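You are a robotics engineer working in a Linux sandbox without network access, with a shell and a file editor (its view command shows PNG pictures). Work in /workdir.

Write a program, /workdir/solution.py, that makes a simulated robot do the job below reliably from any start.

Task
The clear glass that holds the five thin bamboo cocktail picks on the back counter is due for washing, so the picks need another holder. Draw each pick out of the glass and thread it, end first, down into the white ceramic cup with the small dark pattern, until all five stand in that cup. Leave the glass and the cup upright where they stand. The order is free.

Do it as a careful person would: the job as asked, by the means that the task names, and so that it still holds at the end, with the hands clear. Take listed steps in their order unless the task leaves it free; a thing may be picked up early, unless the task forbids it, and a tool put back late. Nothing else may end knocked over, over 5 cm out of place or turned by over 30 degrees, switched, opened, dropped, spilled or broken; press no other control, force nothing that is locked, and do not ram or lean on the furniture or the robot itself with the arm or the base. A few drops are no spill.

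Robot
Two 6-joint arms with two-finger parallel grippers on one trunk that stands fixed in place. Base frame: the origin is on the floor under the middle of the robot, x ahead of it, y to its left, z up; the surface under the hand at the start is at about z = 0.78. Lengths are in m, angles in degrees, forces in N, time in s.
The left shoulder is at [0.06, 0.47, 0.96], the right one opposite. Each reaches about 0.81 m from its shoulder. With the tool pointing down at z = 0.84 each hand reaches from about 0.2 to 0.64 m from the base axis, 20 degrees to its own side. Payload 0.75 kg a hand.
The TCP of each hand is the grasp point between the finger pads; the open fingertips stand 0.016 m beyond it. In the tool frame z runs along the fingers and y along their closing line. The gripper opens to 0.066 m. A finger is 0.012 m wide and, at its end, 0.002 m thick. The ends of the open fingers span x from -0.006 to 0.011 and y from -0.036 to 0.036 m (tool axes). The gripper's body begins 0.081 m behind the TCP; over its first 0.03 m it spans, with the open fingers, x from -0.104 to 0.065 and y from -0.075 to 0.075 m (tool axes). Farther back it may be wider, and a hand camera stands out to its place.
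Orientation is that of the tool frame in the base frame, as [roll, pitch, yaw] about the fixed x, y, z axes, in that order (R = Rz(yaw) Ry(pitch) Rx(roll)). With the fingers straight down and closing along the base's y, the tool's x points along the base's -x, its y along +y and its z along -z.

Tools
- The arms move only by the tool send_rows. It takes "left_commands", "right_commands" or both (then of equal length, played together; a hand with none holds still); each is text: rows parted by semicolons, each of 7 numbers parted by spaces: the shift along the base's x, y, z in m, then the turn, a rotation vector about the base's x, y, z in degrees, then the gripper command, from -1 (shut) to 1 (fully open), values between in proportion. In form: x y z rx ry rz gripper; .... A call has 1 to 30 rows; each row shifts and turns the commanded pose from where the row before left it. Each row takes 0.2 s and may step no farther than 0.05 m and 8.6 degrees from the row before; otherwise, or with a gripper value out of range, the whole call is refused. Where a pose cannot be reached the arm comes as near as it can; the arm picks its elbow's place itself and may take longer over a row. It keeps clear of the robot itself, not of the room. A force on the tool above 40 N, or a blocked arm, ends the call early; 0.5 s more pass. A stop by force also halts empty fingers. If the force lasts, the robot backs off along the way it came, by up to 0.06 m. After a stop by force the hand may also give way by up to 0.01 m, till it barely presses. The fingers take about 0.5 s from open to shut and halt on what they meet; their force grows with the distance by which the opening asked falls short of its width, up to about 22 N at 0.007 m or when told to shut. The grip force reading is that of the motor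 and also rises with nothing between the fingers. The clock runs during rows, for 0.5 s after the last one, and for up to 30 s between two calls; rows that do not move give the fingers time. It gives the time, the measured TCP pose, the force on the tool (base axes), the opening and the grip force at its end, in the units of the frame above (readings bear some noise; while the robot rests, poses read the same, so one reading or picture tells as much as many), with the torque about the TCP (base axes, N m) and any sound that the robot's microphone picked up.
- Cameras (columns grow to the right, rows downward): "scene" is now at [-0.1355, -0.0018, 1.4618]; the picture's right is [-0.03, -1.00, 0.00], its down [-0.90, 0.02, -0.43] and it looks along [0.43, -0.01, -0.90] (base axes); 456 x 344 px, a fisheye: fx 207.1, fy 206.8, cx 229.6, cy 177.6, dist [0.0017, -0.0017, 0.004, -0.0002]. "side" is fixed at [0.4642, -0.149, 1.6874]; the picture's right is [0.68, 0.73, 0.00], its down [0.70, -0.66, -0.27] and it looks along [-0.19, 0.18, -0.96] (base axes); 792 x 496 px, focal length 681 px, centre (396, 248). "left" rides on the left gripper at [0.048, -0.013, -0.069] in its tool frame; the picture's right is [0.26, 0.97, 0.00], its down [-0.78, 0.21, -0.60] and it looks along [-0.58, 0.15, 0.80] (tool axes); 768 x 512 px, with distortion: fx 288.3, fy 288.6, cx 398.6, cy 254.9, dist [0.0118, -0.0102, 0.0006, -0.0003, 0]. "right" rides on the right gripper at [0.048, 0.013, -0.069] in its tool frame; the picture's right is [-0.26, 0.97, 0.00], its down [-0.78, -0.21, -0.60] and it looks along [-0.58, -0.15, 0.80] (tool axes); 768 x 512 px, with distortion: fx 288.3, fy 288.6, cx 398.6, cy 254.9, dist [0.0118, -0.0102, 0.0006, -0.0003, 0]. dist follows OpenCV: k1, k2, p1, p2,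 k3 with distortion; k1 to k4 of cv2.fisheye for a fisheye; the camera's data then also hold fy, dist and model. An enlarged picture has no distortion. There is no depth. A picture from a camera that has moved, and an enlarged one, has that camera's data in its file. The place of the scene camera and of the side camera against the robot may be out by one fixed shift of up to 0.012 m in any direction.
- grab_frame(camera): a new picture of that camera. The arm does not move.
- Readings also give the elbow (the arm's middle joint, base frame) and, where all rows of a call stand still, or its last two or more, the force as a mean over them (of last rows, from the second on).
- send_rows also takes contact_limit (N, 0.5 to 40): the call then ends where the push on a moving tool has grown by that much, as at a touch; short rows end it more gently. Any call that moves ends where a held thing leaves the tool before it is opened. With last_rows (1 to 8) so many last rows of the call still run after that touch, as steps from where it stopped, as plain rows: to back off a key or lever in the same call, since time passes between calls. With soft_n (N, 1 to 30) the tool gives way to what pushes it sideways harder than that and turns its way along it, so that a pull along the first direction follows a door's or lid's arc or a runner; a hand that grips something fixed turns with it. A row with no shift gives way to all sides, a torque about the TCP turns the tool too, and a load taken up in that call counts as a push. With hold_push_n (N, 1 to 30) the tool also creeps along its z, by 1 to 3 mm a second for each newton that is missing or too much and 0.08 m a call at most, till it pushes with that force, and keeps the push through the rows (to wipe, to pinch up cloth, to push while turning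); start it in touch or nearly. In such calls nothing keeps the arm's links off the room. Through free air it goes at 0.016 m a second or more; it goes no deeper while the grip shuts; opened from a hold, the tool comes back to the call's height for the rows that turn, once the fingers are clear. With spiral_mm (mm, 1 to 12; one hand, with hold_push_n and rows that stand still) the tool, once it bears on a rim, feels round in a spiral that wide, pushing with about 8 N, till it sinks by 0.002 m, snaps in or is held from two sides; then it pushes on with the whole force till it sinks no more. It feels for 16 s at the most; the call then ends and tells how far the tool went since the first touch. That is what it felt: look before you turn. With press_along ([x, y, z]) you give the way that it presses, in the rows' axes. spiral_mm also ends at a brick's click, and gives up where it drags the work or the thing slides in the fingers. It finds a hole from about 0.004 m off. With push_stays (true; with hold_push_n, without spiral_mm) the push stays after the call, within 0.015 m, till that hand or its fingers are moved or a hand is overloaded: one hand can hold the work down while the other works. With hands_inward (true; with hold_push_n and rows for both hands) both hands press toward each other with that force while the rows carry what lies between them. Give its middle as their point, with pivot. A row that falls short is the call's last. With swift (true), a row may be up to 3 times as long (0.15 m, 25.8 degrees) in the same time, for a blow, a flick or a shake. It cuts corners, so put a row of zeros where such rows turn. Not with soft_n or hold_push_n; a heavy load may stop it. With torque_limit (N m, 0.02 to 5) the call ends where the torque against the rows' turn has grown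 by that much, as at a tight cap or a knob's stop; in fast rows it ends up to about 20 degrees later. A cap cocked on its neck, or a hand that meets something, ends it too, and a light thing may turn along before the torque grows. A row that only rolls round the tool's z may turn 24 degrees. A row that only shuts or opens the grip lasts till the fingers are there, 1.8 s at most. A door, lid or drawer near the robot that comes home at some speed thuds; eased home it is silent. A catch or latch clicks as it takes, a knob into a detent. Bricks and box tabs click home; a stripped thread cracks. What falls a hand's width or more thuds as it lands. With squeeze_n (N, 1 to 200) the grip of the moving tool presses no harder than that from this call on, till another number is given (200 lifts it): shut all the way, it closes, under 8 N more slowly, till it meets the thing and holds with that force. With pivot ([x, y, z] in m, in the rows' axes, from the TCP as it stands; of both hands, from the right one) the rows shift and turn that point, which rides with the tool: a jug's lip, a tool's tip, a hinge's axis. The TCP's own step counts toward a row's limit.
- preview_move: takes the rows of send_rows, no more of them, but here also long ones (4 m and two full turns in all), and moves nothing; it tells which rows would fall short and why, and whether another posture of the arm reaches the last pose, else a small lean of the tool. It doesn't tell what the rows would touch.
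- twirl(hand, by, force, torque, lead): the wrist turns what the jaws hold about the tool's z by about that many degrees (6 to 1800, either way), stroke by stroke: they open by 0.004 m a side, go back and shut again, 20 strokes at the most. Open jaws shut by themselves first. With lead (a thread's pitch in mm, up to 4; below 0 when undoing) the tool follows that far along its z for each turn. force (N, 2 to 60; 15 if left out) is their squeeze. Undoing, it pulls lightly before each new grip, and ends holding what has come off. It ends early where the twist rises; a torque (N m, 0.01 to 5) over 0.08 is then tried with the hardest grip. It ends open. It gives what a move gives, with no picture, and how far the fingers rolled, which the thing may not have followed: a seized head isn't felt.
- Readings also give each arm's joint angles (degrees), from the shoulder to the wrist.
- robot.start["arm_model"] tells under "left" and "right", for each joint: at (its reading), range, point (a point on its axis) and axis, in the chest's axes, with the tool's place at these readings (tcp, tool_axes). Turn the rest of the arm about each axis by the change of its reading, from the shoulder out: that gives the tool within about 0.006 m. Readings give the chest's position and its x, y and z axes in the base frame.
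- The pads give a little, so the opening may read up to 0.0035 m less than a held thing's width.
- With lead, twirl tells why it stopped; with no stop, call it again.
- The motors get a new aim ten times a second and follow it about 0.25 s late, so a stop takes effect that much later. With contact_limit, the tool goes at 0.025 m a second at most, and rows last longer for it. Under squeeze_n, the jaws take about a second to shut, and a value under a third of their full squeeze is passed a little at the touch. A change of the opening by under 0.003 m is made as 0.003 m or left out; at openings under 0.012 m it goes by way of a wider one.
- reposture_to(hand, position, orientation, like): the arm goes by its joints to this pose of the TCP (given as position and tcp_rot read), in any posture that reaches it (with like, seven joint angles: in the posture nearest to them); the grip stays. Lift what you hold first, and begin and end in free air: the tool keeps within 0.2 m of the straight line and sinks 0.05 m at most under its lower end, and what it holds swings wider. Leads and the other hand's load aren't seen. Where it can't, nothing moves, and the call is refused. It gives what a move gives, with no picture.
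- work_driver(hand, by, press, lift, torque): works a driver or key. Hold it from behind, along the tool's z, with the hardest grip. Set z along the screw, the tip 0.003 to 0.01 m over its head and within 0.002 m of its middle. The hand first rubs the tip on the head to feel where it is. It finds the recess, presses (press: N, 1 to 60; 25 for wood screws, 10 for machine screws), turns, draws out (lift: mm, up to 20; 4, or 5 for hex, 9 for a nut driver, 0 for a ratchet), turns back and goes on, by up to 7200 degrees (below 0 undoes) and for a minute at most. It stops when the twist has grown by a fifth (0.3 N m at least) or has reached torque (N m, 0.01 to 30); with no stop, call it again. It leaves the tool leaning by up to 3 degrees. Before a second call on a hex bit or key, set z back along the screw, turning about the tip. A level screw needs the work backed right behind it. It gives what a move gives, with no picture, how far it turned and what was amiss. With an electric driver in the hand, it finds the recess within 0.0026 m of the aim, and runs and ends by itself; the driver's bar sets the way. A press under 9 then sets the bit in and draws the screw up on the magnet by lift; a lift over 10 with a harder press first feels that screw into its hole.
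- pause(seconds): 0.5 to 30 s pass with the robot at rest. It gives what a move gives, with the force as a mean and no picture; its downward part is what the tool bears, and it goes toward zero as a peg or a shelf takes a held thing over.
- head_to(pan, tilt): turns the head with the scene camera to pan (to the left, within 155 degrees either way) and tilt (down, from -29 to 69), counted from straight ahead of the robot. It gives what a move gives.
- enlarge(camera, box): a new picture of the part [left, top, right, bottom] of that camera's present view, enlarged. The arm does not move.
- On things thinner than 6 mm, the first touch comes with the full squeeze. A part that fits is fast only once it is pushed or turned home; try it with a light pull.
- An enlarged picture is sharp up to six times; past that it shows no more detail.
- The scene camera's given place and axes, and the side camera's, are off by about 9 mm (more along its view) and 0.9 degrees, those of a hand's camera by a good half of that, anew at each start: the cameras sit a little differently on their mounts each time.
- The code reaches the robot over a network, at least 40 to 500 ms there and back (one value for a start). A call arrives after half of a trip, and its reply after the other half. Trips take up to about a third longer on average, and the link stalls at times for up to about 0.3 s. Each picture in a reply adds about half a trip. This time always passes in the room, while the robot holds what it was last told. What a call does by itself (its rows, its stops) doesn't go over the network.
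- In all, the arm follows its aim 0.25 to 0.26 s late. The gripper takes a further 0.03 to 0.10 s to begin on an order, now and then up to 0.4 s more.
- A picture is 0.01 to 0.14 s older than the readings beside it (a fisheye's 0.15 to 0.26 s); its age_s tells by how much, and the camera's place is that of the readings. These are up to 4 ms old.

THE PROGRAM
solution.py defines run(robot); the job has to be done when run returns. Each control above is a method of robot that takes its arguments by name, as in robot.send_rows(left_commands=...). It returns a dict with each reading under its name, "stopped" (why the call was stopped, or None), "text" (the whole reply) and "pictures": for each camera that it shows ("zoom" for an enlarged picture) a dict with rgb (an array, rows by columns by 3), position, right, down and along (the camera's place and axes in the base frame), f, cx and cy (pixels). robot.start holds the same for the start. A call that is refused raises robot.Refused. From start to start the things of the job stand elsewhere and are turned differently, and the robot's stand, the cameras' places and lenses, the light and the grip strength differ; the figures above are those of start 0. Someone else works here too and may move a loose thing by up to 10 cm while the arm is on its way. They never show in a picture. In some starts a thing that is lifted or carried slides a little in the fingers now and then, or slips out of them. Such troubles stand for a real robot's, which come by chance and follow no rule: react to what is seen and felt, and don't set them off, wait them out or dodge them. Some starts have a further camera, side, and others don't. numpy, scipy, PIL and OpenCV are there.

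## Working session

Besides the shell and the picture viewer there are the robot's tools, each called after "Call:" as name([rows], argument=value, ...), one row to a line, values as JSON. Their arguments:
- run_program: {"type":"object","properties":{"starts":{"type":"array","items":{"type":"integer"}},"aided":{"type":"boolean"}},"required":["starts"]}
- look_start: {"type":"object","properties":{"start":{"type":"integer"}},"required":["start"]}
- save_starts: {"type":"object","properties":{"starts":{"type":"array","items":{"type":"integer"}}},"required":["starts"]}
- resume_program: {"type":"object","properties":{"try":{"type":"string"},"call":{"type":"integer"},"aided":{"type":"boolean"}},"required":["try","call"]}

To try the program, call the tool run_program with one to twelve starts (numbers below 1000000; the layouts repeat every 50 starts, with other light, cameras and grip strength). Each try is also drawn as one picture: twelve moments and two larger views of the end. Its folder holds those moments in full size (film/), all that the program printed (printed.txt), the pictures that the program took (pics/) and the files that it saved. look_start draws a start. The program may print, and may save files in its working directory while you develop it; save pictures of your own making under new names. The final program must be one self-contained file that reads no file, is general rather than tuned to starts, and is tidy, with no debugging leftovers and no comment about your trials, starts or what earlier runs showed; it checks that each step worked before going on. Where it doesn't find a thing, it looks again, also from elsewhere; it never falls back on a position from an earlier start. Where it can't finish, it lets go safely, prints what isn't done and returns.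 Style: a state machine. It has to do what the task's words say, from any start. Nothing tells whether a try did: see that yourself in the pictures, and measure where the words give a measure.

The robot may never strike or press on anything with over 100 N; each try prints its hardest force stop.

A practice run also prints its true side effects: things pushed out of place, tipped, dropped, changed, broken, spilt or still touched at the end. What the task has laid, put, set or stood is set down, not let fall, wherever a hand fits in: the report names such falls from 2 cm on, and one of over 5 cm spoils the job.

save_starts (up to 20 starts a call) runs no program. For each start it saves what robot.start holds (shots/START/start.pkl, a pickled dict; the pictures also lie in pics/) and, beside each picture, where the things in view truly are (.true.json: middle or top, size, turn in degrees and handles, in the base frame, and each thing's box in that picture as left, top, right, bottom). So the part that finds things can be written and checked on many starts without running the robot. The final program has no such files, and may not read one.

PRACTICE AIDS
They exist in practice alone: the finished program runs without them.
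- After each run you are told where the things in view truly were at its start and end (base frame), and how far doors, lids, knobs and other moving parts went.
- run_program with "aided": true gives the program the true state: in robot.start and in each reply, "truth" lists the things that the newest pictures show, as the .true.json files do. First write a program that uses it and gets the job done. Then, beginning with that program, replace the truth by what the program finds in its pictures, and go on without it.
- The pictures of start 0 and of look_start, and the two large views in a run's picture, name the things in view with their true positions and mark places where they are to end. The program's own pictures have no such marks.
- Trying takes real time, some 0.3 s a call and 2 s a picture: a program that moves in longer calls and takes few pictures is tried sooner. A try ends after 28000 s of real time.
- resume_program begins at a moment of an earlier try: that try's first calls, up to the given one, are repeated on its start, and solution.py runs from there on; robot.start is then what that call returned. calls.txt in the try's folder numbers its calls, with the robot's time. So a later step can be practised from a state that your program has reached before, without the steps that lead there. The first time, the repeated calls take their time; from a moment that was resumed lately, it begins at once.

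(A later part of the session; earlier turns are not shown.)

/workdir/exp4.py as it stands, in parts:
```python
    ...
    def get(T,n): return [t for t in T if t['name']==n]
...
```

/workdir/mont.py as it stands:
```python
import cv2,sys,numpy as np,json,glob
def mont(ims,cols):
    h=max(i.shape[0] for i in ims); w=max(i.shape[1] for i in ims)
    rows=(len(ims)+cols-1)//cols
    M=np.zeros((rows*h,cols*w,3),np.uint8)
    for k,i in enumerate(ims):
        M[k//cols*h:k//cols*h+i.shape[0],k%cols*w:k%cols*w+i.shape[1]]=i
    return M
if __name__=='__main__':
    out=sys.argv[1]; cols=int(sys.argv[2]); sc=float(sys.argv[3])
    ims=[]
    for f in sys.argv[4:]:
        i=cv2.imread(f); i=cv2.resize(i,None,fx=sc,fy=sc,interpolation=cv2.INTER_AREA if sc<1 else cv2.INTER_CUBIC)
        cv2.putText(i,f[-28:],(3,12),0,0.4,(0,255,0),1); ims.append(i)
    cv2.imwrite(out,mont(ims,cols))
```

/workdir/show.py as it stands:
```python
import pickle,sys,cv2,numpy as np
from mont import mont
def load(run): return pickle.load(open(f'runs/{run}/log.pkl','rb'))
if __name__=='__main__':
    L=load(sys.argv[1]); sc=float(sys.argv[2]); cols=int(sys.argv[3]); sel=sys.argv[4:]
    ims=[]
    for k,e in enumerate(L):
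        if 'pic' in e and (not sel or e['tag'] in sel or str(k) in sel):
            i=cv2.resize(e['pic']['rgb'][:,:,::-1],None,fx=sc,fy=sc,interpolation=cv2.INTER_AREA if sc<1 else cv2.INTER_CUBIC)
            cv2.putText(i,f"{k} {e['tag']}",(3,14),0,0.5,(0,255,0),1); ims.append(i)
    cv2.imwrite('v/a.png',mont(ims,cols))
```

View /workdir/v/a.png

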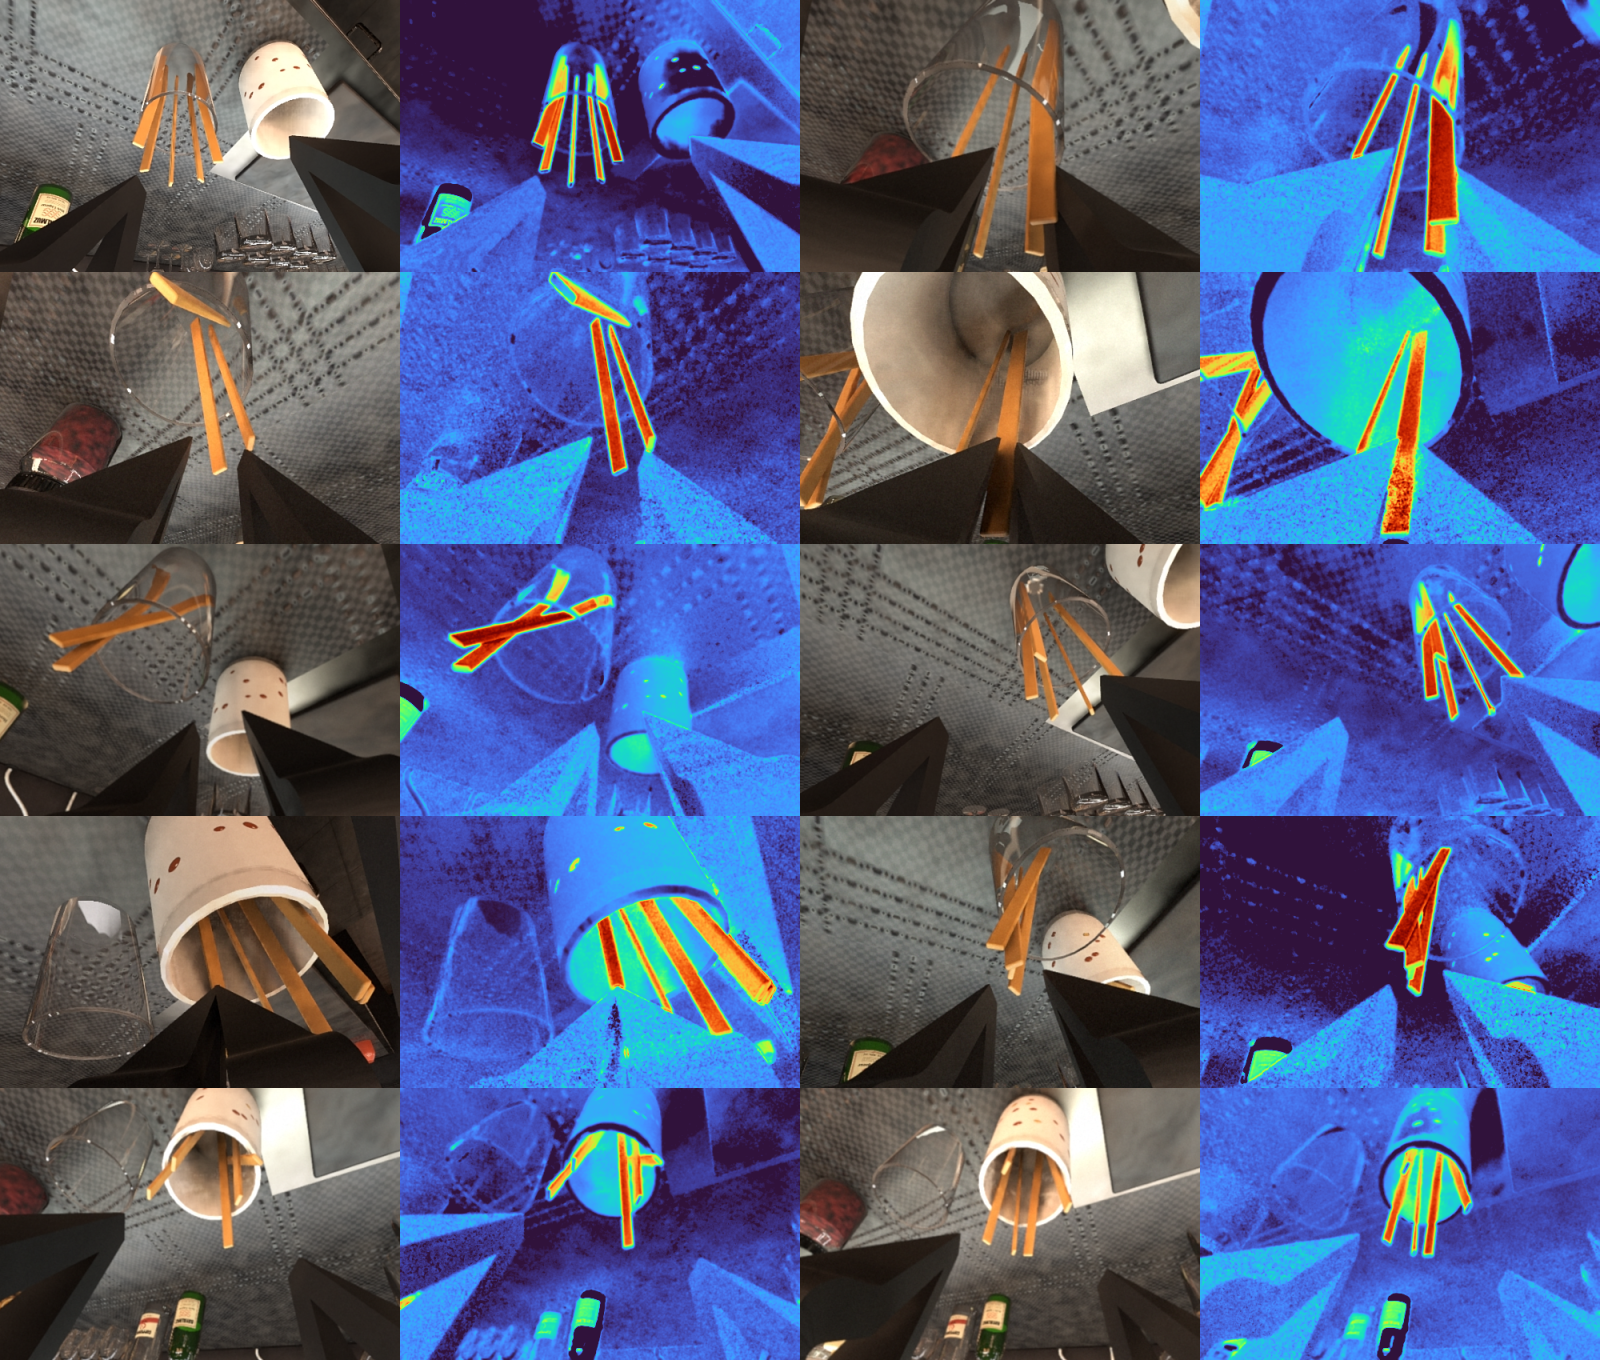

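```bash
cd /workdir; cat > vis0.py <<'E'
import numpy as np,cv2
from scipy.optimize import least_squares
from scipy.spatial.transform import Rotation as Rot
UP=np.array([0,0,1.])
def unit(v): return v/np.linalg.norm(v,axis=-1,keepdims=True)
def turn(v): return Rot.from_rotvec(v).as_matrix()
class View:
    def __init__(s,pic):
        s.K=np.array([[pic['f'],0,pic['cx']],[0,pic.get('fy',pic['f']),pic['cy']],[0,0,1.]])
        s.rgb=cv2.undistort(pic['rgb'],s.K,np.array(pic['dist'],float)) if 'dist' in pic else pic['rgb']
        s.R=Rot.from_matrix(np.column_stack([pic['right'],pic['down'],pic['along']])).as_matrix(); s.t=np.array(pic['position'],float)
        r,g,b=cv2.split(cv2.GaussianBlur(s.rgb.astype(np.float32),(0,0),0.7))
        s.wood=np.minimum((g-b)/(g+b+20),2*(r-g)/(r+g+20)); s.lum=(r+g+b)/3
    def pix(s,X,R=None,t=None):
        c=(X-(s.t if t is None else t))@(s.R if R is None else R)
        return c[...,:2]/c[...,2:]*[s.K[0,0],s.K[1,1]]+s.K[:2,2]
    def local(s,uv): return unit(np.c_[(uv-s.K[:2,2])/[s.K[0,0],s.K[1,1]],np.ones(len(uv))])
def contour(v,level=0.19):
    w=v.wood-level; pts=[]
    y,x=np.nonzero(w[:,:-1]*w[:,1:]<0); pts.append(np.c_[x+w[y,x]/(w[y,x]-w[y,x+1]),y])
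    y,x=np.nonzero(w[:-1]*w[1:]<0); pts.append(np.c_[x,y+w[y,x]/(w[y,x]-w[y+1,x])])
    return np.vstack(pts)
def corners(c,ax,wide):
    thin=np.cross(ax,wide); s=np.array([[i,j,k] for i in(-1,1) for j in(-1,1) for k in(-1,1)])
    return c+s@np.array([0.07*ax,0.0035*wide,0.0015*thin])
def sdf(poly,P):
    h=cv2.convexHull(poly.astype(np.float32),returnPoints=False,clockwise=False)[:,0]; H=poly[h]
    e=np.roll(H,-1,0)-H; n=unit(np.c_[e[:,1],-e[:,0]])
    return (P@n.T-(H*n).sum(1)).max(1)
def true_picks(glass):
    out=[]
    for a in np.radians(-90+360/7*np.arange(5)):
        r=np.array([np.cos(a),np.sin(a),0]); ti=np.radians(7.4); ax=np.cos(ti)*UP+np.sin(ti)*r
        out.append(corners(np.array([glass[0],glass[1],0.858])+0.0257*r,ax,np.cos(ti)*r-np.sin(ti)*UP))
    return np.array(out)
def fit_pose(v,C):
    P=contour(v); q=v.pix(C); m=np.zeros(v.wood.shape,np.float32)
    for k in q: cv2.fillConvexPoly(m,cv2.convexHull(k.round().astype(np.int32)),1)
    w=np.clip(v.wood-0.12,0,0.2).astype(np.float32)
    cc=cv2.matchTemplate(cv2.copyMakeBorder(w,60,60,60,60,0),m,cv2.TM_CCORR); y,x=np.unravel_index(cc.argmax(),cc.shape)
    x0=np.r_[v.R@np.array([(y-60),-(x-60),0])/v.K[0,0],0,0,0,0]
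    def res(x,P):
        q=v.pix(C,turn(x[:3])@v.R,v.t+x[3:6]); return np.min([sdf(k,P) for k in q],0)-x[6]
    for sc in (4,2,1,0.5):
        Q=P[np.abs(res(x0,P))<sc*4]
        x0=least_squares(lambda x:np.r_[res(x,Q),x[3:6]/0.02,x[:3]/0.1],x0,loss='cauchy',f_scale=sc,x_scale=[.01]*3+[.002]*3+[1]).x
    return x0,np.median(np.abs(res(x0,Q))),len(Q)
E
python3 - <<'E'
from vis0 import *
from show import *
np.set_printoptions(precision=1,suppress=True,linewidth=200)
ims=[]
for run in ['006_start0']+[f'007_start{s}' for s in (1,2,3,4,5,10,15,21,23,25)]:
    L=load(run); P=[t['centre'] for t in L[0]['truth'] if t['name']=='bamboo pick']
    g=np.mean(P,0)-np.array([0.009,0.002,0]); g=np.array([round((g[0]-0.01)/0.05)*0.05+0.01,round((g[1]+0.013)/0.05)*0.05-0.013])
    C=true_picks(g)
    for k in (1,2,3,5,6):
        e=L[k]; v=View(e['pic']); x,r,n=fit_pose(v,C)
        tcp=v.t+x[3:6]+turn(x[:3])@(e['p']-v.t)-e['p']
        print(run[4:],e['hand'][0],e['tag'],'rot(tool)',np.degrees(e['R'].T@x[:3]),'tcp(tool)',e['R'].T@tcp*1000,'tcp(w)',tcp*1000,'%.2f %.2f'%(x[6],r),n)
E
```

```text
start0 r survey rot(tool) [ 3.1 -0.4  0.1] tcp(tool) [4.2 7.7 3.2] tcp(w) [-7.3  3.8 -4.3] 0.00 0.54 1165
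start0 r survey rot(tool) [ 1.   0.9 -2.8] tcp(tool) [ 4.4  0.6 -3. ] tcp(w) [-4.3 -3.   1.4] -0.05 0.38 1295
start0 r survey rot(tool) [ 2.4 -1.1 -1.2] tcp(tool) [5.6 5.1 3.5] tcp(w) [-6.5  1.1 -5.2] 0.04 0.53 1398
start0 r pre rot(tool) [ 0.6 -0.6 -2. ] tcp(tool) [6.8 0.9 1. ] tcp(w) [-5.5 -2.8 -3.2] 0.21 0.57 1447
start0 r in rot(tool) [ 0.6 -0.8 -2.2] tcp(tool) [4.5 1.7 2.1] tcp(w) [-4.  -0.6 -3.3] 0.38 0.67 1608
start1 r survey rot(tool) [ 2.2 -4.7 -0.7] tcp(tool) [ 1.9 13.3 -8.1] tcp(w) [-12.6   6.    7.2] -0.30 0.43 1114
start1 r survey rot(tool) [ 1. -3. -2.] tcp(tool) [-0.6  6.  -5.8] tcp(w) [-5.2  3.2  5.6] -0.37 0.38 1310
start1 r survey rot(tool) [ 2.2 -5.1 -0.5] tcp(tool) [ 0.4 10.9 -4.5] tcp(w) [-9.1  6.3  4.2] -0.25 0.51 1392
start1 r pre rot(tool) [ 0.9 -4.  -1.9] tcp(tool) [ 0.9  6.6 -7.9] tcp(w) [-6.6  1.9  7.7] -0.19 0.45 1455
start1 r in rot(tool) [ 1.  -4.5 -1.6] tcp(tool) [-0.2  6.7 -6.4] tcp(w) [-5.6  3.1  6.7] -0.11 0.48 1532
start2 l survey rot(tool) [-1.5 -3.9  1.8] tcp(tool) [-10.3  -9.3  -4.8] tcp(w) [ -3.6 -11.8   7.9] -0.35 0.33 1144
start2 l survey rot(tool) [ 1.8 -6.9  7.8] tcp(tool) [-0.4 -4.5 -2.1] tcp(w) [-4.  -2.1  2.2] 0.19 0.45 1074
start2 l survey rot(tool) [-0.8 -4.4  2.4] tcp(tool) [-11.  -10.6  -2.1] tcp(w) [ -3.9 -13.8   5.7] -0.28 0.43 1402
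start2 l pre rot(tool) [-0.6 -4.   2.3] tcp(tool) [-11.6 -10.1   0.2] tcp(w) [ -2.7 -14.6   3.9] -0.51 0.30 1115
start2 l in rot(tool) [ 0.6 -3.5  3.7] tcp(tool) [-12.8  -9.1   1.6] tcp(w) [ -0.9 -15.5   3. ] -0.66 0.54 1634
start3 l survey rot(tool) [-2.6  0.6  1.3] tcp(tool) [15.7  1.  -4. ] tcp(w) [-7.5 14.3 -1.4] -0.35 0.26 961
start3 l survey rot(tool) [-2.1  1.6  4.5] tcp(tool) [7.4 7.2 4.4] tcp(w) [ 3.2  8.4 -6.7] -0.27 0.31 1163
start3 l survey rot(tool) [-4.5 -3.7 -0.3] tcp(tool) [16.3 -3.1 22.2] tcp(w) [ -6.7   5.2 -26.4] -0.73 0.57 1261
start3 l pre rot(tool) [-1.9  1.5  4.1] tcp(tool) [7.9 5.5 3.7] tcp(w) [ 1.2  8.1 -6.3] -0.41 0.37 1046
start3 l in rot(tool) [ 0.3 -3.9  5.9] tcp(tool) [ 5.4  7.7 10.4] tcp(w) [  5.6   5.3 -11.7] -1.42 0.67 962
start4 l survey rot(tool) [-0.9  1.9  0. ] tcp(tool) [ 0.9 10.1  9.1] tcp(w) [ 9.4  4.1 -9. ] -0.30 0.23 1117
start4 l survey rot(tool) [-1.   1.2  0.4] tcp(tool) [ 1.  10.7 10.7] tcp(w) [ 10.2   4.  -10.5] -0.24 0.22 1140
start4 l survey rot(tool) [-0.6 -2.   0.5] tcp(tool) [ 3.3 10.4 26.7] tcp(w) [ 11.8   1.5 -26.3] -0.35 0.45 1312
start4 l pre rot(tool) [-3.4 -6.6 -4. ] tcp(tool) [16.4  1.5 21.2] tcp(w) [ -4.2   7.  -25.5] -0.29 0.56 1125
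start4 l in rot(tool) [-3.5 -7.5 -4.3] tcp(tool) [10.4  2.7 17.7] tcp(w) [ -0.2   4.1 -20.3] -0.94 0.50 1496
start5 r survey rot(tool) [ 5.5 -1.8 -2.8] tcp(tool) [20.7  0.9 -5.9] tcp(w) [-13.4 -16.9  -1.2] -0.10 0.54 1054
start5 r survey rot(tool) [ 3.3 -0.4 -4.8] tcp(tool) [ 19.8  -4.6 -10.6] tcp(w) [ -9.3 -20.6   3.4] 0.06 0.55 1093
start5 r survey rot(tool) [ 4.  -1.4 -4.8] tcp(tool) [20.  -2.  -5.3] tcp(w) [-10.6 -17.8  -1.7] -0.26 0.53 1357
start5 r pre rot(tool) [ 3.1 -1.2 -5.3] tcp(tool) [20.7 -3.6 -6.4] tcp(w) [-10.9 -19.1  -1.3] 0.05 0.46 1063
start5 r in rot(tool) [ 2.  -2.9 -7.3] tcp(tool) [19.8 -4.1 -5.5] tcp(w) [ -9.9 -18.4  -1.8] 0.53 0.47 951
start10 r survey rot(tool) [-0.9  0.9  5.2] tcp(tool) [ 8.4 -8.1 -4.4] tcp(w) [  0.8 -12.4   1.3] -0.02 0.43 1091
start10 r survey rot(tool) [-2.2  1.8  4.9] tcp(tool) [  5.2 -10.7  -5.4] tcp(w) [  4.4 -11.8   3.3] -0.00 0.27 1187
start10 r survey rot(tool) [-1.6  0.8  5.1] tcp(tool) [  7.  -10.4  -1.1] tcp(w) [  4.1 -11.8  -1.4] -0.13 0.36 1402
start10 r pre rot(tool) [-3.4 -0.4  4.7] tcp(tool) [  7.4 -12.3  -3.6] tcp(w) [  4.2 -14.2  -0.1] 0.25 0.45 1164
start10 r in rot(tool) [-3.2  0.3  4.1] tcp(tool) [  3.3 -11.9  -2.1] tcp(w) [  6.8 -10.6  -0.2] 0.31 0.43 1150
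start15 r survey rot(tool) [ 2.6 -0.5  1.3] tcp(tool) [ 8.  -0.5 -9.4] tcp(w) [-6.4 -8.5  6.2] -0.14 0.35 1061
start15 r survey rot(tool) [1.7 0.5 0.5] tcp(tool) [ 7.2 -2.6 -2.7] tcp(w) [-3.  -7.6  0.1] -0.18 0.23 1205
start15 r survey rot(tool) [ 2.2 -1.3  0.8] tcp(tool) [ 9.   0.  -4.6] tcp(w) [-6.5 -7.7  1.3] -0.20 0.44 1465
start15 r pre rot(tool) [1.5 0.2 0.5] tcp(tool) [ 7.8 -0.8 -6. ] tcp(w) [-5.6 -7.6  2.9] -0.12 0.29 1305
start15 r in rot(tool) [ 1.5 -0.3  0.5] tcp(tool) [ 7.8  0.7 -4.4] tcp(w) [-6.4 -6.   1.5] -0.15 0.32 1530
start21 r survey rot(tool) [ 1.   0.5 -0.8] tcp(tool) [ 2.1 -0.2 -2.8] tcp(w) [-2.  -2.2  2. ] -0.25 0.33 1092
start21 r survey rot(tool) [-0.1  0.7 -2.3] tcp(tool) [ 2.3 -4.8 -3.3] tcp(w) [ 0.8 -5.8  2.3] -0.11 0.34 1306
start21 r survey rot(tool) [ 1.1 -1.7 -0.5] tcp(tool) [ 4.3 -0.8  3.7] tcp(w) [-1.6 -2.5 -4.9] -0.09 0.65 1403
start21 r pre rot(tool) [-0.2  0.  -2. ] tcp(tool) [ 3.  -4.4 -0.6] tcp(w) [ 0.4 -5.3 -0.8] 0.01 0.34 1314
start21 r in rot(tool) [ 0.  -0.5 -2. ] tcp(tool) [ 2.6 -4.1  0.3] tcp(w) [ 0.7 -4.6 -1.6] -0.16 0.35 1563
start23 l survey rot(tool) [ 1.2  0.5 -2.3] tcp(tool) [-8.1  4.5  0.7] tcp(w) [ 8.5 -3.2  1.9] -0.47 0.26 1052
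start23 l survey rot(tool) [ 2.1 -0.2 -0.8] tcp(tool) [-6.1  7.2  3.2] tcp(w) [ 9.8 -0.7 -1. ] -0.31 0.26 1196
start23 l survey rot(tool) [ 1.7 -1.2 -2.1] tcp(tool) [-6.7  5.8  4.5] tcp(w) [ 9.5 -2.4 -2.1] -0.42 0.42 1410
start23 l pre rot(tool) [ 1.7 -1.  -2.2] tcp(tool) [-6.   5.6  2.6] tcp(w) [ 8.5 -1.4 -0.5] -0.51 0.26 1113
start23 l in rot(tool) [ 1.4 -2.3 -2.4] tcp(tool) [-5.2  5.   3.8] tcp(w) [ 7.8 -1.5 -2. ] -0.65 0.43 1678
start25 l survey rot(tool) [ 2.8 -0.9 -1.3] tcp(tool) [ 0.4 -7.2 -8.9] tcp(w) [-7.6 -2.   8.3] -0.29 0.26 975
start25 l survey rot(tool) [ 3.2 -0.6  0. ] tcp(tool) [ 2.3 -6.1 -7.7] tcp(w) [-7.7 -0.1  6.5] -0.17 0.31 1244
start25 l survey rot(tool) [ 2.9 -2.6 -1.3] tcp(tool) [ 2.2 -6.2 -5.1] tcp(w) [-7.1 -1.1  4.1] -0.24 0.47 1345
start25 l pre rot(tool) [ 2.8 -1.  -1.6] tcp(tool) [ 0.3 -6.6 -7.3] tcp(w) [-6.6 -2.   7. ] -0.24 0.36 1117
start25 l in rot(tool) [ 1.8 -5.8 -1.8] tcp(tool) [ 6.9 -8.3 -6.3] tcp(w) [-11.8   1.3   3.8] -0.46 0.42 1448
```

```bash
cd /workdir; python3 - <<'E'
from vis0 import *
from show import *
ims=[]
def ortho(v,x0,y0,n=400,res=0.001):
    X,Y=np.meshgrid(x0+res*np.arange(n),y0+res*np.arange(n),indexing='ij')
    uv=v.pix(np.dstack([X,Y,X*0+0.78])).astype(np.float32)
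    l=np.log(v.lum+8)
    o=cv2.remap(l,uv,None,cv2.INTER_LINEAR,borderValue=4)
    hp=cv2.GaussianBlur(o,(0,0),1.0)-cv2.GaussianBlur(o,(0,0),5)
    return cv2.cvtColor(np.clip(128+hp*700,0,255).astype(np.uint8),cv2.COLOR_GRAY2BGR)
for run in ['006_start0','007_start4','007_start5']:
    L=load(run); g=np.mean([t['centre'] for t in L[0]['truth'] if t['name']=='bamboo pick'],0)
    for k in (0,1,6,9 if run!='006_start0' else 10):
        ims.append(ortho(View(L[k]['pic']),g[0]-0.17,g[1]-0.2))
cv2.imwrite('v/a.png',mont(ims,4))
E
```

```text
(no output)
```

View /workdir/v/a.png

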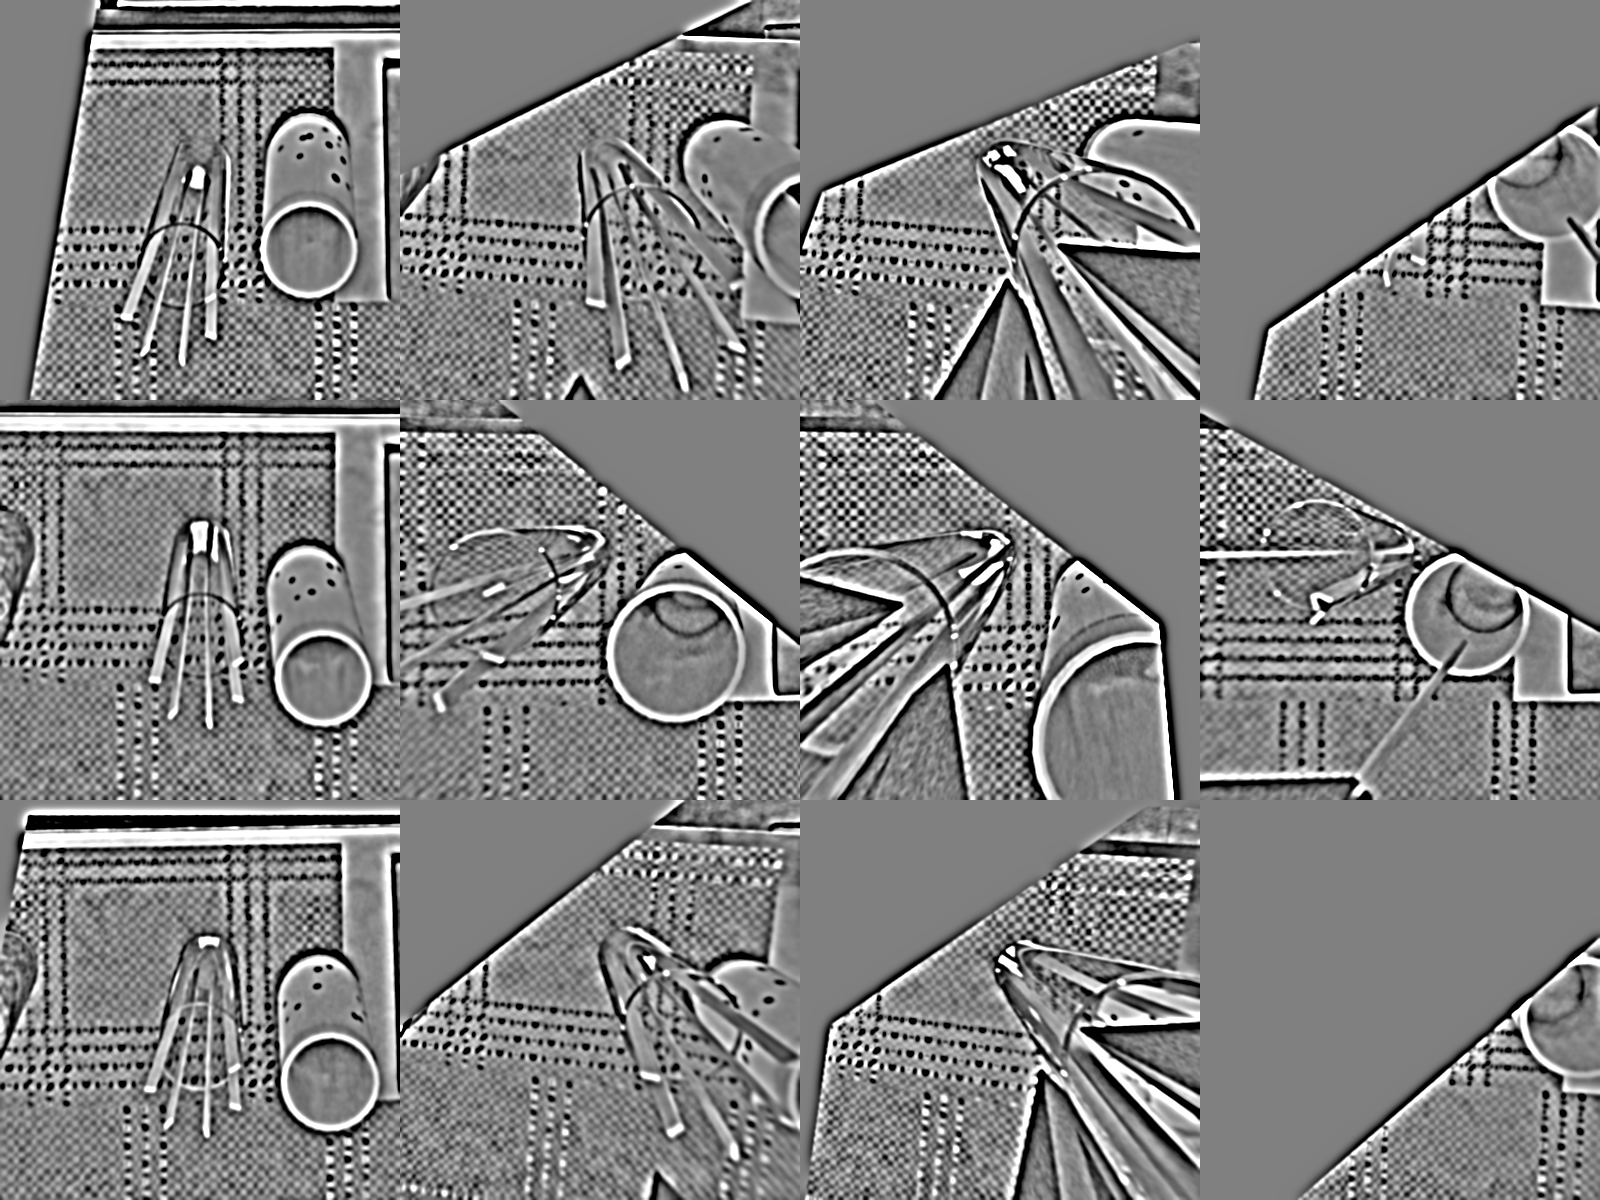

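```bash
cd /workdir && ls && cat base1.py && cat exp4.py
```

```text
an.py
base1.py
exp1.py
exp2.py
exp3.py
exp4.py
explib.py
kin.py
mont.py
pics
runs
shots
show.py
solution.py
start0
summ.py
v
vis0.py
import numpy as np, cv2, pickle
from scipy.spatial.transform import Rotation as Rot
UP=np.array([0.,0.,1.])
LOG=[]; TXT=[]
def say(*a): TXT.append(' '.join(str(x) for x in a))
def dump():
    pickle.dump(LOG,open('log.pkl','wb')); open('log.txt','w').write('\n'.join(TXT)+'\n')
def unit(v): return v/np.linalg.norm(v,axis=-1,keepdims=True)
def turn(v): return Rot.from_rotvec(v).as_matrix()
def turn_of(R): return Rot.from_matrix(R).as_rotvec()
def tool_axes(heading,lean):
    y=np.cross(UP,heading); z=np.sin(lean)*heading-np.cos(lean)*UP
    return np.column_stack([np.cross(y,z),y,z])
def flat(v): return np.array([v[0],v[1],0.])
class Arm:
    JOINTS=[0,1,3,4,5,6]
    PLAY=np.radians([0.14,0.98,0.58,0.05,0.15,0.15])
    def __init__(s,robot,hand):
        s.robot,s.hand=robot,hand
        m=robot.start['arm_model'][hand]; chest=np.array(robot.start['chest position'])
        s.at=np.radians(m['at'])[s.JOINTS]; s.points=np.array(m['point'])[s.JOINTS]+chest
        s.axes=unit(np.array(m['axis'])[s.JOINTS]); s.p0=np.array(m['tcp'])+chest
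        s.R0=Rot.from_matrix(np.array(m['tool_axes']).T).as_matrix()
        s.shoulder=s.points[1]
        s.read(robot.start); s.aim_p,s.aim_R=s.p.copy(),s.R.copy(); s.grip=1.0
        s.sag=np.zeros(6); s.way=np.zeros(6)
    def read(s,o):
        s.o=o; s.p=np.array(o[s.hand+'_position']); s.R=Rot.from_euler('xyz',o[s.hand+'_tcp_rot'],degrees=True).as_matrix()
        s.q=np.radians(o[s.hand+'_joint angles'])[s.JOINTS]; s.width=o[s.hand+'_width']
    def forward(s,q):
        R,t,A,P=np.eye(3),np.zeros(3),[],[]
        for axis,point,step in zip(s.axes,s.points,turn(s.axes*(q-s.at)[:,None])):
            A.append(R@axis);P.append(R@point+t); t=t+R@(point-step@point); R=R@step
        p=R@s.p0+t
        return p,R@s.R0,np.vstack([np.cross(A,p-np.array(P)).T,np.transpose(A)])
    def joints(s,p,R,q):
        for _ in range(12):
            a,B,J=s.forward(q); e=np.r_[p-a,turn_of(R@B.T)]
            if np.abs(e).max()<1e-5: break
            q=q+np.clip(np.linalg.solve(J.T@J+1e-5*np.eye(6),J.T@e),-0.3,0.3)
        return q,J
    def stretch(s,p,R): return np.linalg.norm(p-0.2*R[:,2]-s.shoulder)
    def follow(s,path,step=0.02,width=None,rest=1,**kw):
        if width is not None: s.grip=float(np.clip(width/0.033-1,-1,1))
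        poses=[];p0,R0=s.p,s.R
        for p,R in path:
            v=turn_of(R@R0.T); n=int(np.ceil(max(np.linalg.norm(p-p0)/step,np.linalg.norm(v)/np.radians(6),1e-3)))
            poses+=[(p0+(p-p0)*k/n,turn(v*k/n)@R0) for k in range(1,n+1)]; p0,R0=p,R
        q,_=s.joints(s.p,s.R,s.q); first=q.copy(); mark=q.copy()
        rows=[];ap,aR=s.aim_p,s.aim_R
        for p,R in poses:
            q,J=s.joints(p,R,q)
            moved=np.abs(q-mark)>np.radians(0.12); s.way=np.where(moved,np.sign(q-mark),s.way); mark=np.where(moved,q,mark)
            d=J@(s.PLAY*s.way-s.sag); p,R=p+d[:3],turn(d[3:])@R
            v=turn_of(R@aR.T); n=int(np.ceil(max(np.linalg.norm(p-ap)/0.049,np.linalg.norm(v)/np.radians(8.4),1e-3)))
            rows+=[np.r_[p-ap,np.degrees(v)]/n]*n; ap,aR=p,R
        rows+=[np.zeros(6)]*rest
        for k in range(0,len(rows),30):
            text='; '.join(' '.join('%.5f'%v for v in (*r,s.grip)) for r in rows[k:k+30])
            o=s.robot.send_rows(**{s.hand+'_commands':text},**kw); s.read(o)
            if o['stopped']: break
        if o['stopped']:
            say('STOPPED',o['stopped'],o['text']); s.aim_p,s.aim_R=s.p.copy(),s.R.copy(); s.way[:]=0; return False
        s.aim_p,s.aim_R=ap,aR
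        if poses:
            now,J=s.joints(s.p,s.R,s.q); lag=np.linalg.solve(J.T@J+1e-5*np.eye(6),J.T@np.r_[s.p-ap,turn_of(s.R@aR.T)])
            s.sag+=0.7*(lag+s.PLAY*s.way-s.sag)
            say(s.hand,'t',o['time'],'to',path[-1][0].round(3),'err',((s.p-path[-1][0])*1000).round(1),'rot',np.degrees(turn_of(s.R@path[-1][1].T)).round(1),'sag',np.degrees(s.sag).round(1),'F',o[s.hand+'_wrist_force'],'w',s.width,o[s.hand+'_finger_force'],'str %.3f'%s.stretch(s.p,s.R))
        else: say(s.hand,'t',o['time'],'grip w',s.width,o[s.hand+'_finger_force'],'F',o[s.hand+'_wrist_force'])
        return True
    def settle(s,p,R,tol=0.002):
        for _ in range(2):
            if np.linalg.norm(s.p-p)>tol: s.follow([(p,R)])
    def within_reach(s,p,R,pivot):
        axis=np.cross(unit(flat(p-s.shoulder)),UP)
        for a in np.radians(np.arange(0,45,1.0)):
            Q=turn(axis*a); p2,R2=pivot+Q@(p-pivot),Q@R
            if s.stretch(p2,R2)<0.588: break
        return p2,R2
def run(robot):
    try: job(robot)
    finally: dump()
def job(robot):
    def shot(tag,A=None,zoom=None):
        o=robot.enlarge(camera='scene',box=zoom) if zoom else robot.grab_frame(camera=A.hand)
        pic=list(o['pictures'].values())[0]
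        pic=dict(pic); pic['jpg']=None
        LOG.append(dict(tag=tag,pic=pic,truth=o.get('truth'),hand=A and A.hand,p=A and A.p,R=A and A.R,w=A and A.width))
        return o['truth']
    robot.head_to(pan=0,tilt=50)
    arms={h:Arm(robot,h) for h in('left','right')}
    for h,sg in(('left',1),('right',-1)):
        arms[h].follow([(np.array([0.30,0.33*sg,1.1]),arms[h].R)],step=0.04)
    box=[170,110,290,230]
    T=shot('head',zoom=box)
    def get(T,n): return [t for t in T if t['name']==n]
    def find_glass(T,old=None):
        if get(T,'water glass'): return np.array(get(T,'water glass')[0]['centre'])
        P=get(T,'bamboo pick')
        if old is None or len(P)==5: return np.mean([t['centre'] for t in P],0)-np.array([0.009,0.002,0])
        return old
    cup=np.array(get(T,'patterned cup')[0]['centre']); glass=find_glass(T)
    far=lambda a:max(np.linalg.norm(flat(glass-a.shoulder))+0.02,np.linalg.norm(flat(cup-a.shoulder)))
    A=min(arms.values(),key=far); say('arm',A.hand,far(A))
    u=unit(flat(glass-A.shoulder)); w=np.cross(UP,u)
    def pose(p,u,lean=20): return A.within_reach(p,tool_axes(u,np.radians(lean)),p)
    for du,dw,z in((-0.07,0.03,1.02),(-0.04,-0.03,1.0),(-0.06,0.0,0.96)):
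        A.follow([pose(flat(glass)+u*du+w*dw+UP*z,u)],step=0.03,width=0.066); T=shot('survey',A)
    T=shot('head',zoom=box)
    glass=find_glass(T,glass)
    picks=[]
    for a in np.radians(-90+360/7*np.arange(5)):
        r=np.array([np.cos(a),np.sin(a),0]); ax=unit(UP+np.tan(np.radians(7.3))*r)
        picks.append((flat(glass)+0.0257*r+0.858*UP+0.07*ax,ax,a))
    picks.sort(key=lambda k:k[0]@u)
    for n,(top,ax,a) in enumerate(picks):
        P=[t for t in get(T,'bamboo pick') if np.linalg.norm(flat(np.array(t['centre'])-(top-0.07*ax)))<0.016 and t['centre'][2]<0.87]
        if P:
            t=min(P,key=lambda t:np.linalg.norm(np.array(t['centre'])-(top-0.07*ax))); top=np.array(t['centre'])+0.07*ax
        u=unit(flat(top-A.shoulder)); g=top-0.014*ax
        y=unit(np.cross(ax,u)); R=tool_axes(u,np.radians(20)); R=turn(np.cross(R[:,1],y))@R
        g,R=A.within_reach(g,R,g)
        say('--- pick',n,'yaw',round(np.degrees(a)),'misalign',round((np.degrees(a-np.arctan2(u[1],u[0]))+90)%180-90),'lean',np.degrees(np.arccos(-R[2,2])).round())
        pre=g-0.05*R[:,2]
        A.follow([A.within_reach(flat(pre)+UP*0.985,R,pre),(pre,R)],step=0.03,width=0.022); shot('pre',A)
        A.follow([(g,R)],step=0.012); A.settle(g,R); shot('in',A)
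        A.follow([],width=0,rest=3)
        
        axt=A.R.T@ax; foot_t=A.R.T@(top-0.14*ax-A.p); gate=top-0.043*ax
        path=[]
        for h in (0.03,0.06,0.09,0.12,0.15):
            p=g+h*ax; path.append(A.within_reach(p,R,gate if h<0.1 else p+R@foot_t))
        A.follow(path,step=0.025); shot('lift',A)
        T=shot('head',zoom=box); c=get(T,'patterned cup')
        if c: cup=np.array(c[0]['centre'])
        say('truth',[(t['centre'],t['yaw'],t['tilt']) for t in get(T,'bamboo pick')],cup)
        u=unit(flat(cup-A.shoulder)); b=np.radians([0,60,-60,120,-120][n]); r=turn(UP*b)@u
        def held(foot,axis,pivot):
            R=tool_axes(u,np.arctan2(-axt[0],-axt[2])); v=np.cross(R@axt,axis); R=turn(v)@R
            return A.within_reach(foot-R@foot_t,R,pivot)
        f=flat(cup)+UP*0.94; A.follow([held(f,UP,f)],step=0.03); shot('over',A)
        ax2=unit(UP+0.1*r); path=[]
        for z,k in((0.9,0),(0.87,0.3),(0.84,0.7),(0.81,1),(0.793,1)):
            f=flat(cup)+UP*z+0.014*r*k; a2=unit(UP+0.1*r*k); path.append(held(f,a2,f+a2*max(0,0.885-z)))
        A.follow(path,step=0.02); shot('down',A)
        A.follow([],width=0.018,rest=3)
        A.follow([A.within_reach(A.p-0.06*A.R[:,2],A.R,A.p-0.06*A.R[:,2])],step=0.02); T=shot('out',A)
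    A.follow([pose(flat(cup)-0.05*u+UP*1.02,u)],width=0.066); shot('final',A)
    A.follow([(np.array([0.30,0.33*np.sign(A.shoulder[1]),1.1]),tool_axes(np.array([1.,0,0]),0))],step=0.04)
    T=shot('head',zoom=box); cup=np.array(get(T,'patterned cup')[0]['centre'])
    print([l.split(' w ')[-1][:6] for l in TXT if ' w ' in l and float(l.split(' w ')[-1].split()[0])<0.01])
    say([((np.array(t['centre'])-cup).round(3).tolist(),t['tilt'],t['foot_top_z'][0]) for t in get(T,'bamboo pick')])
```

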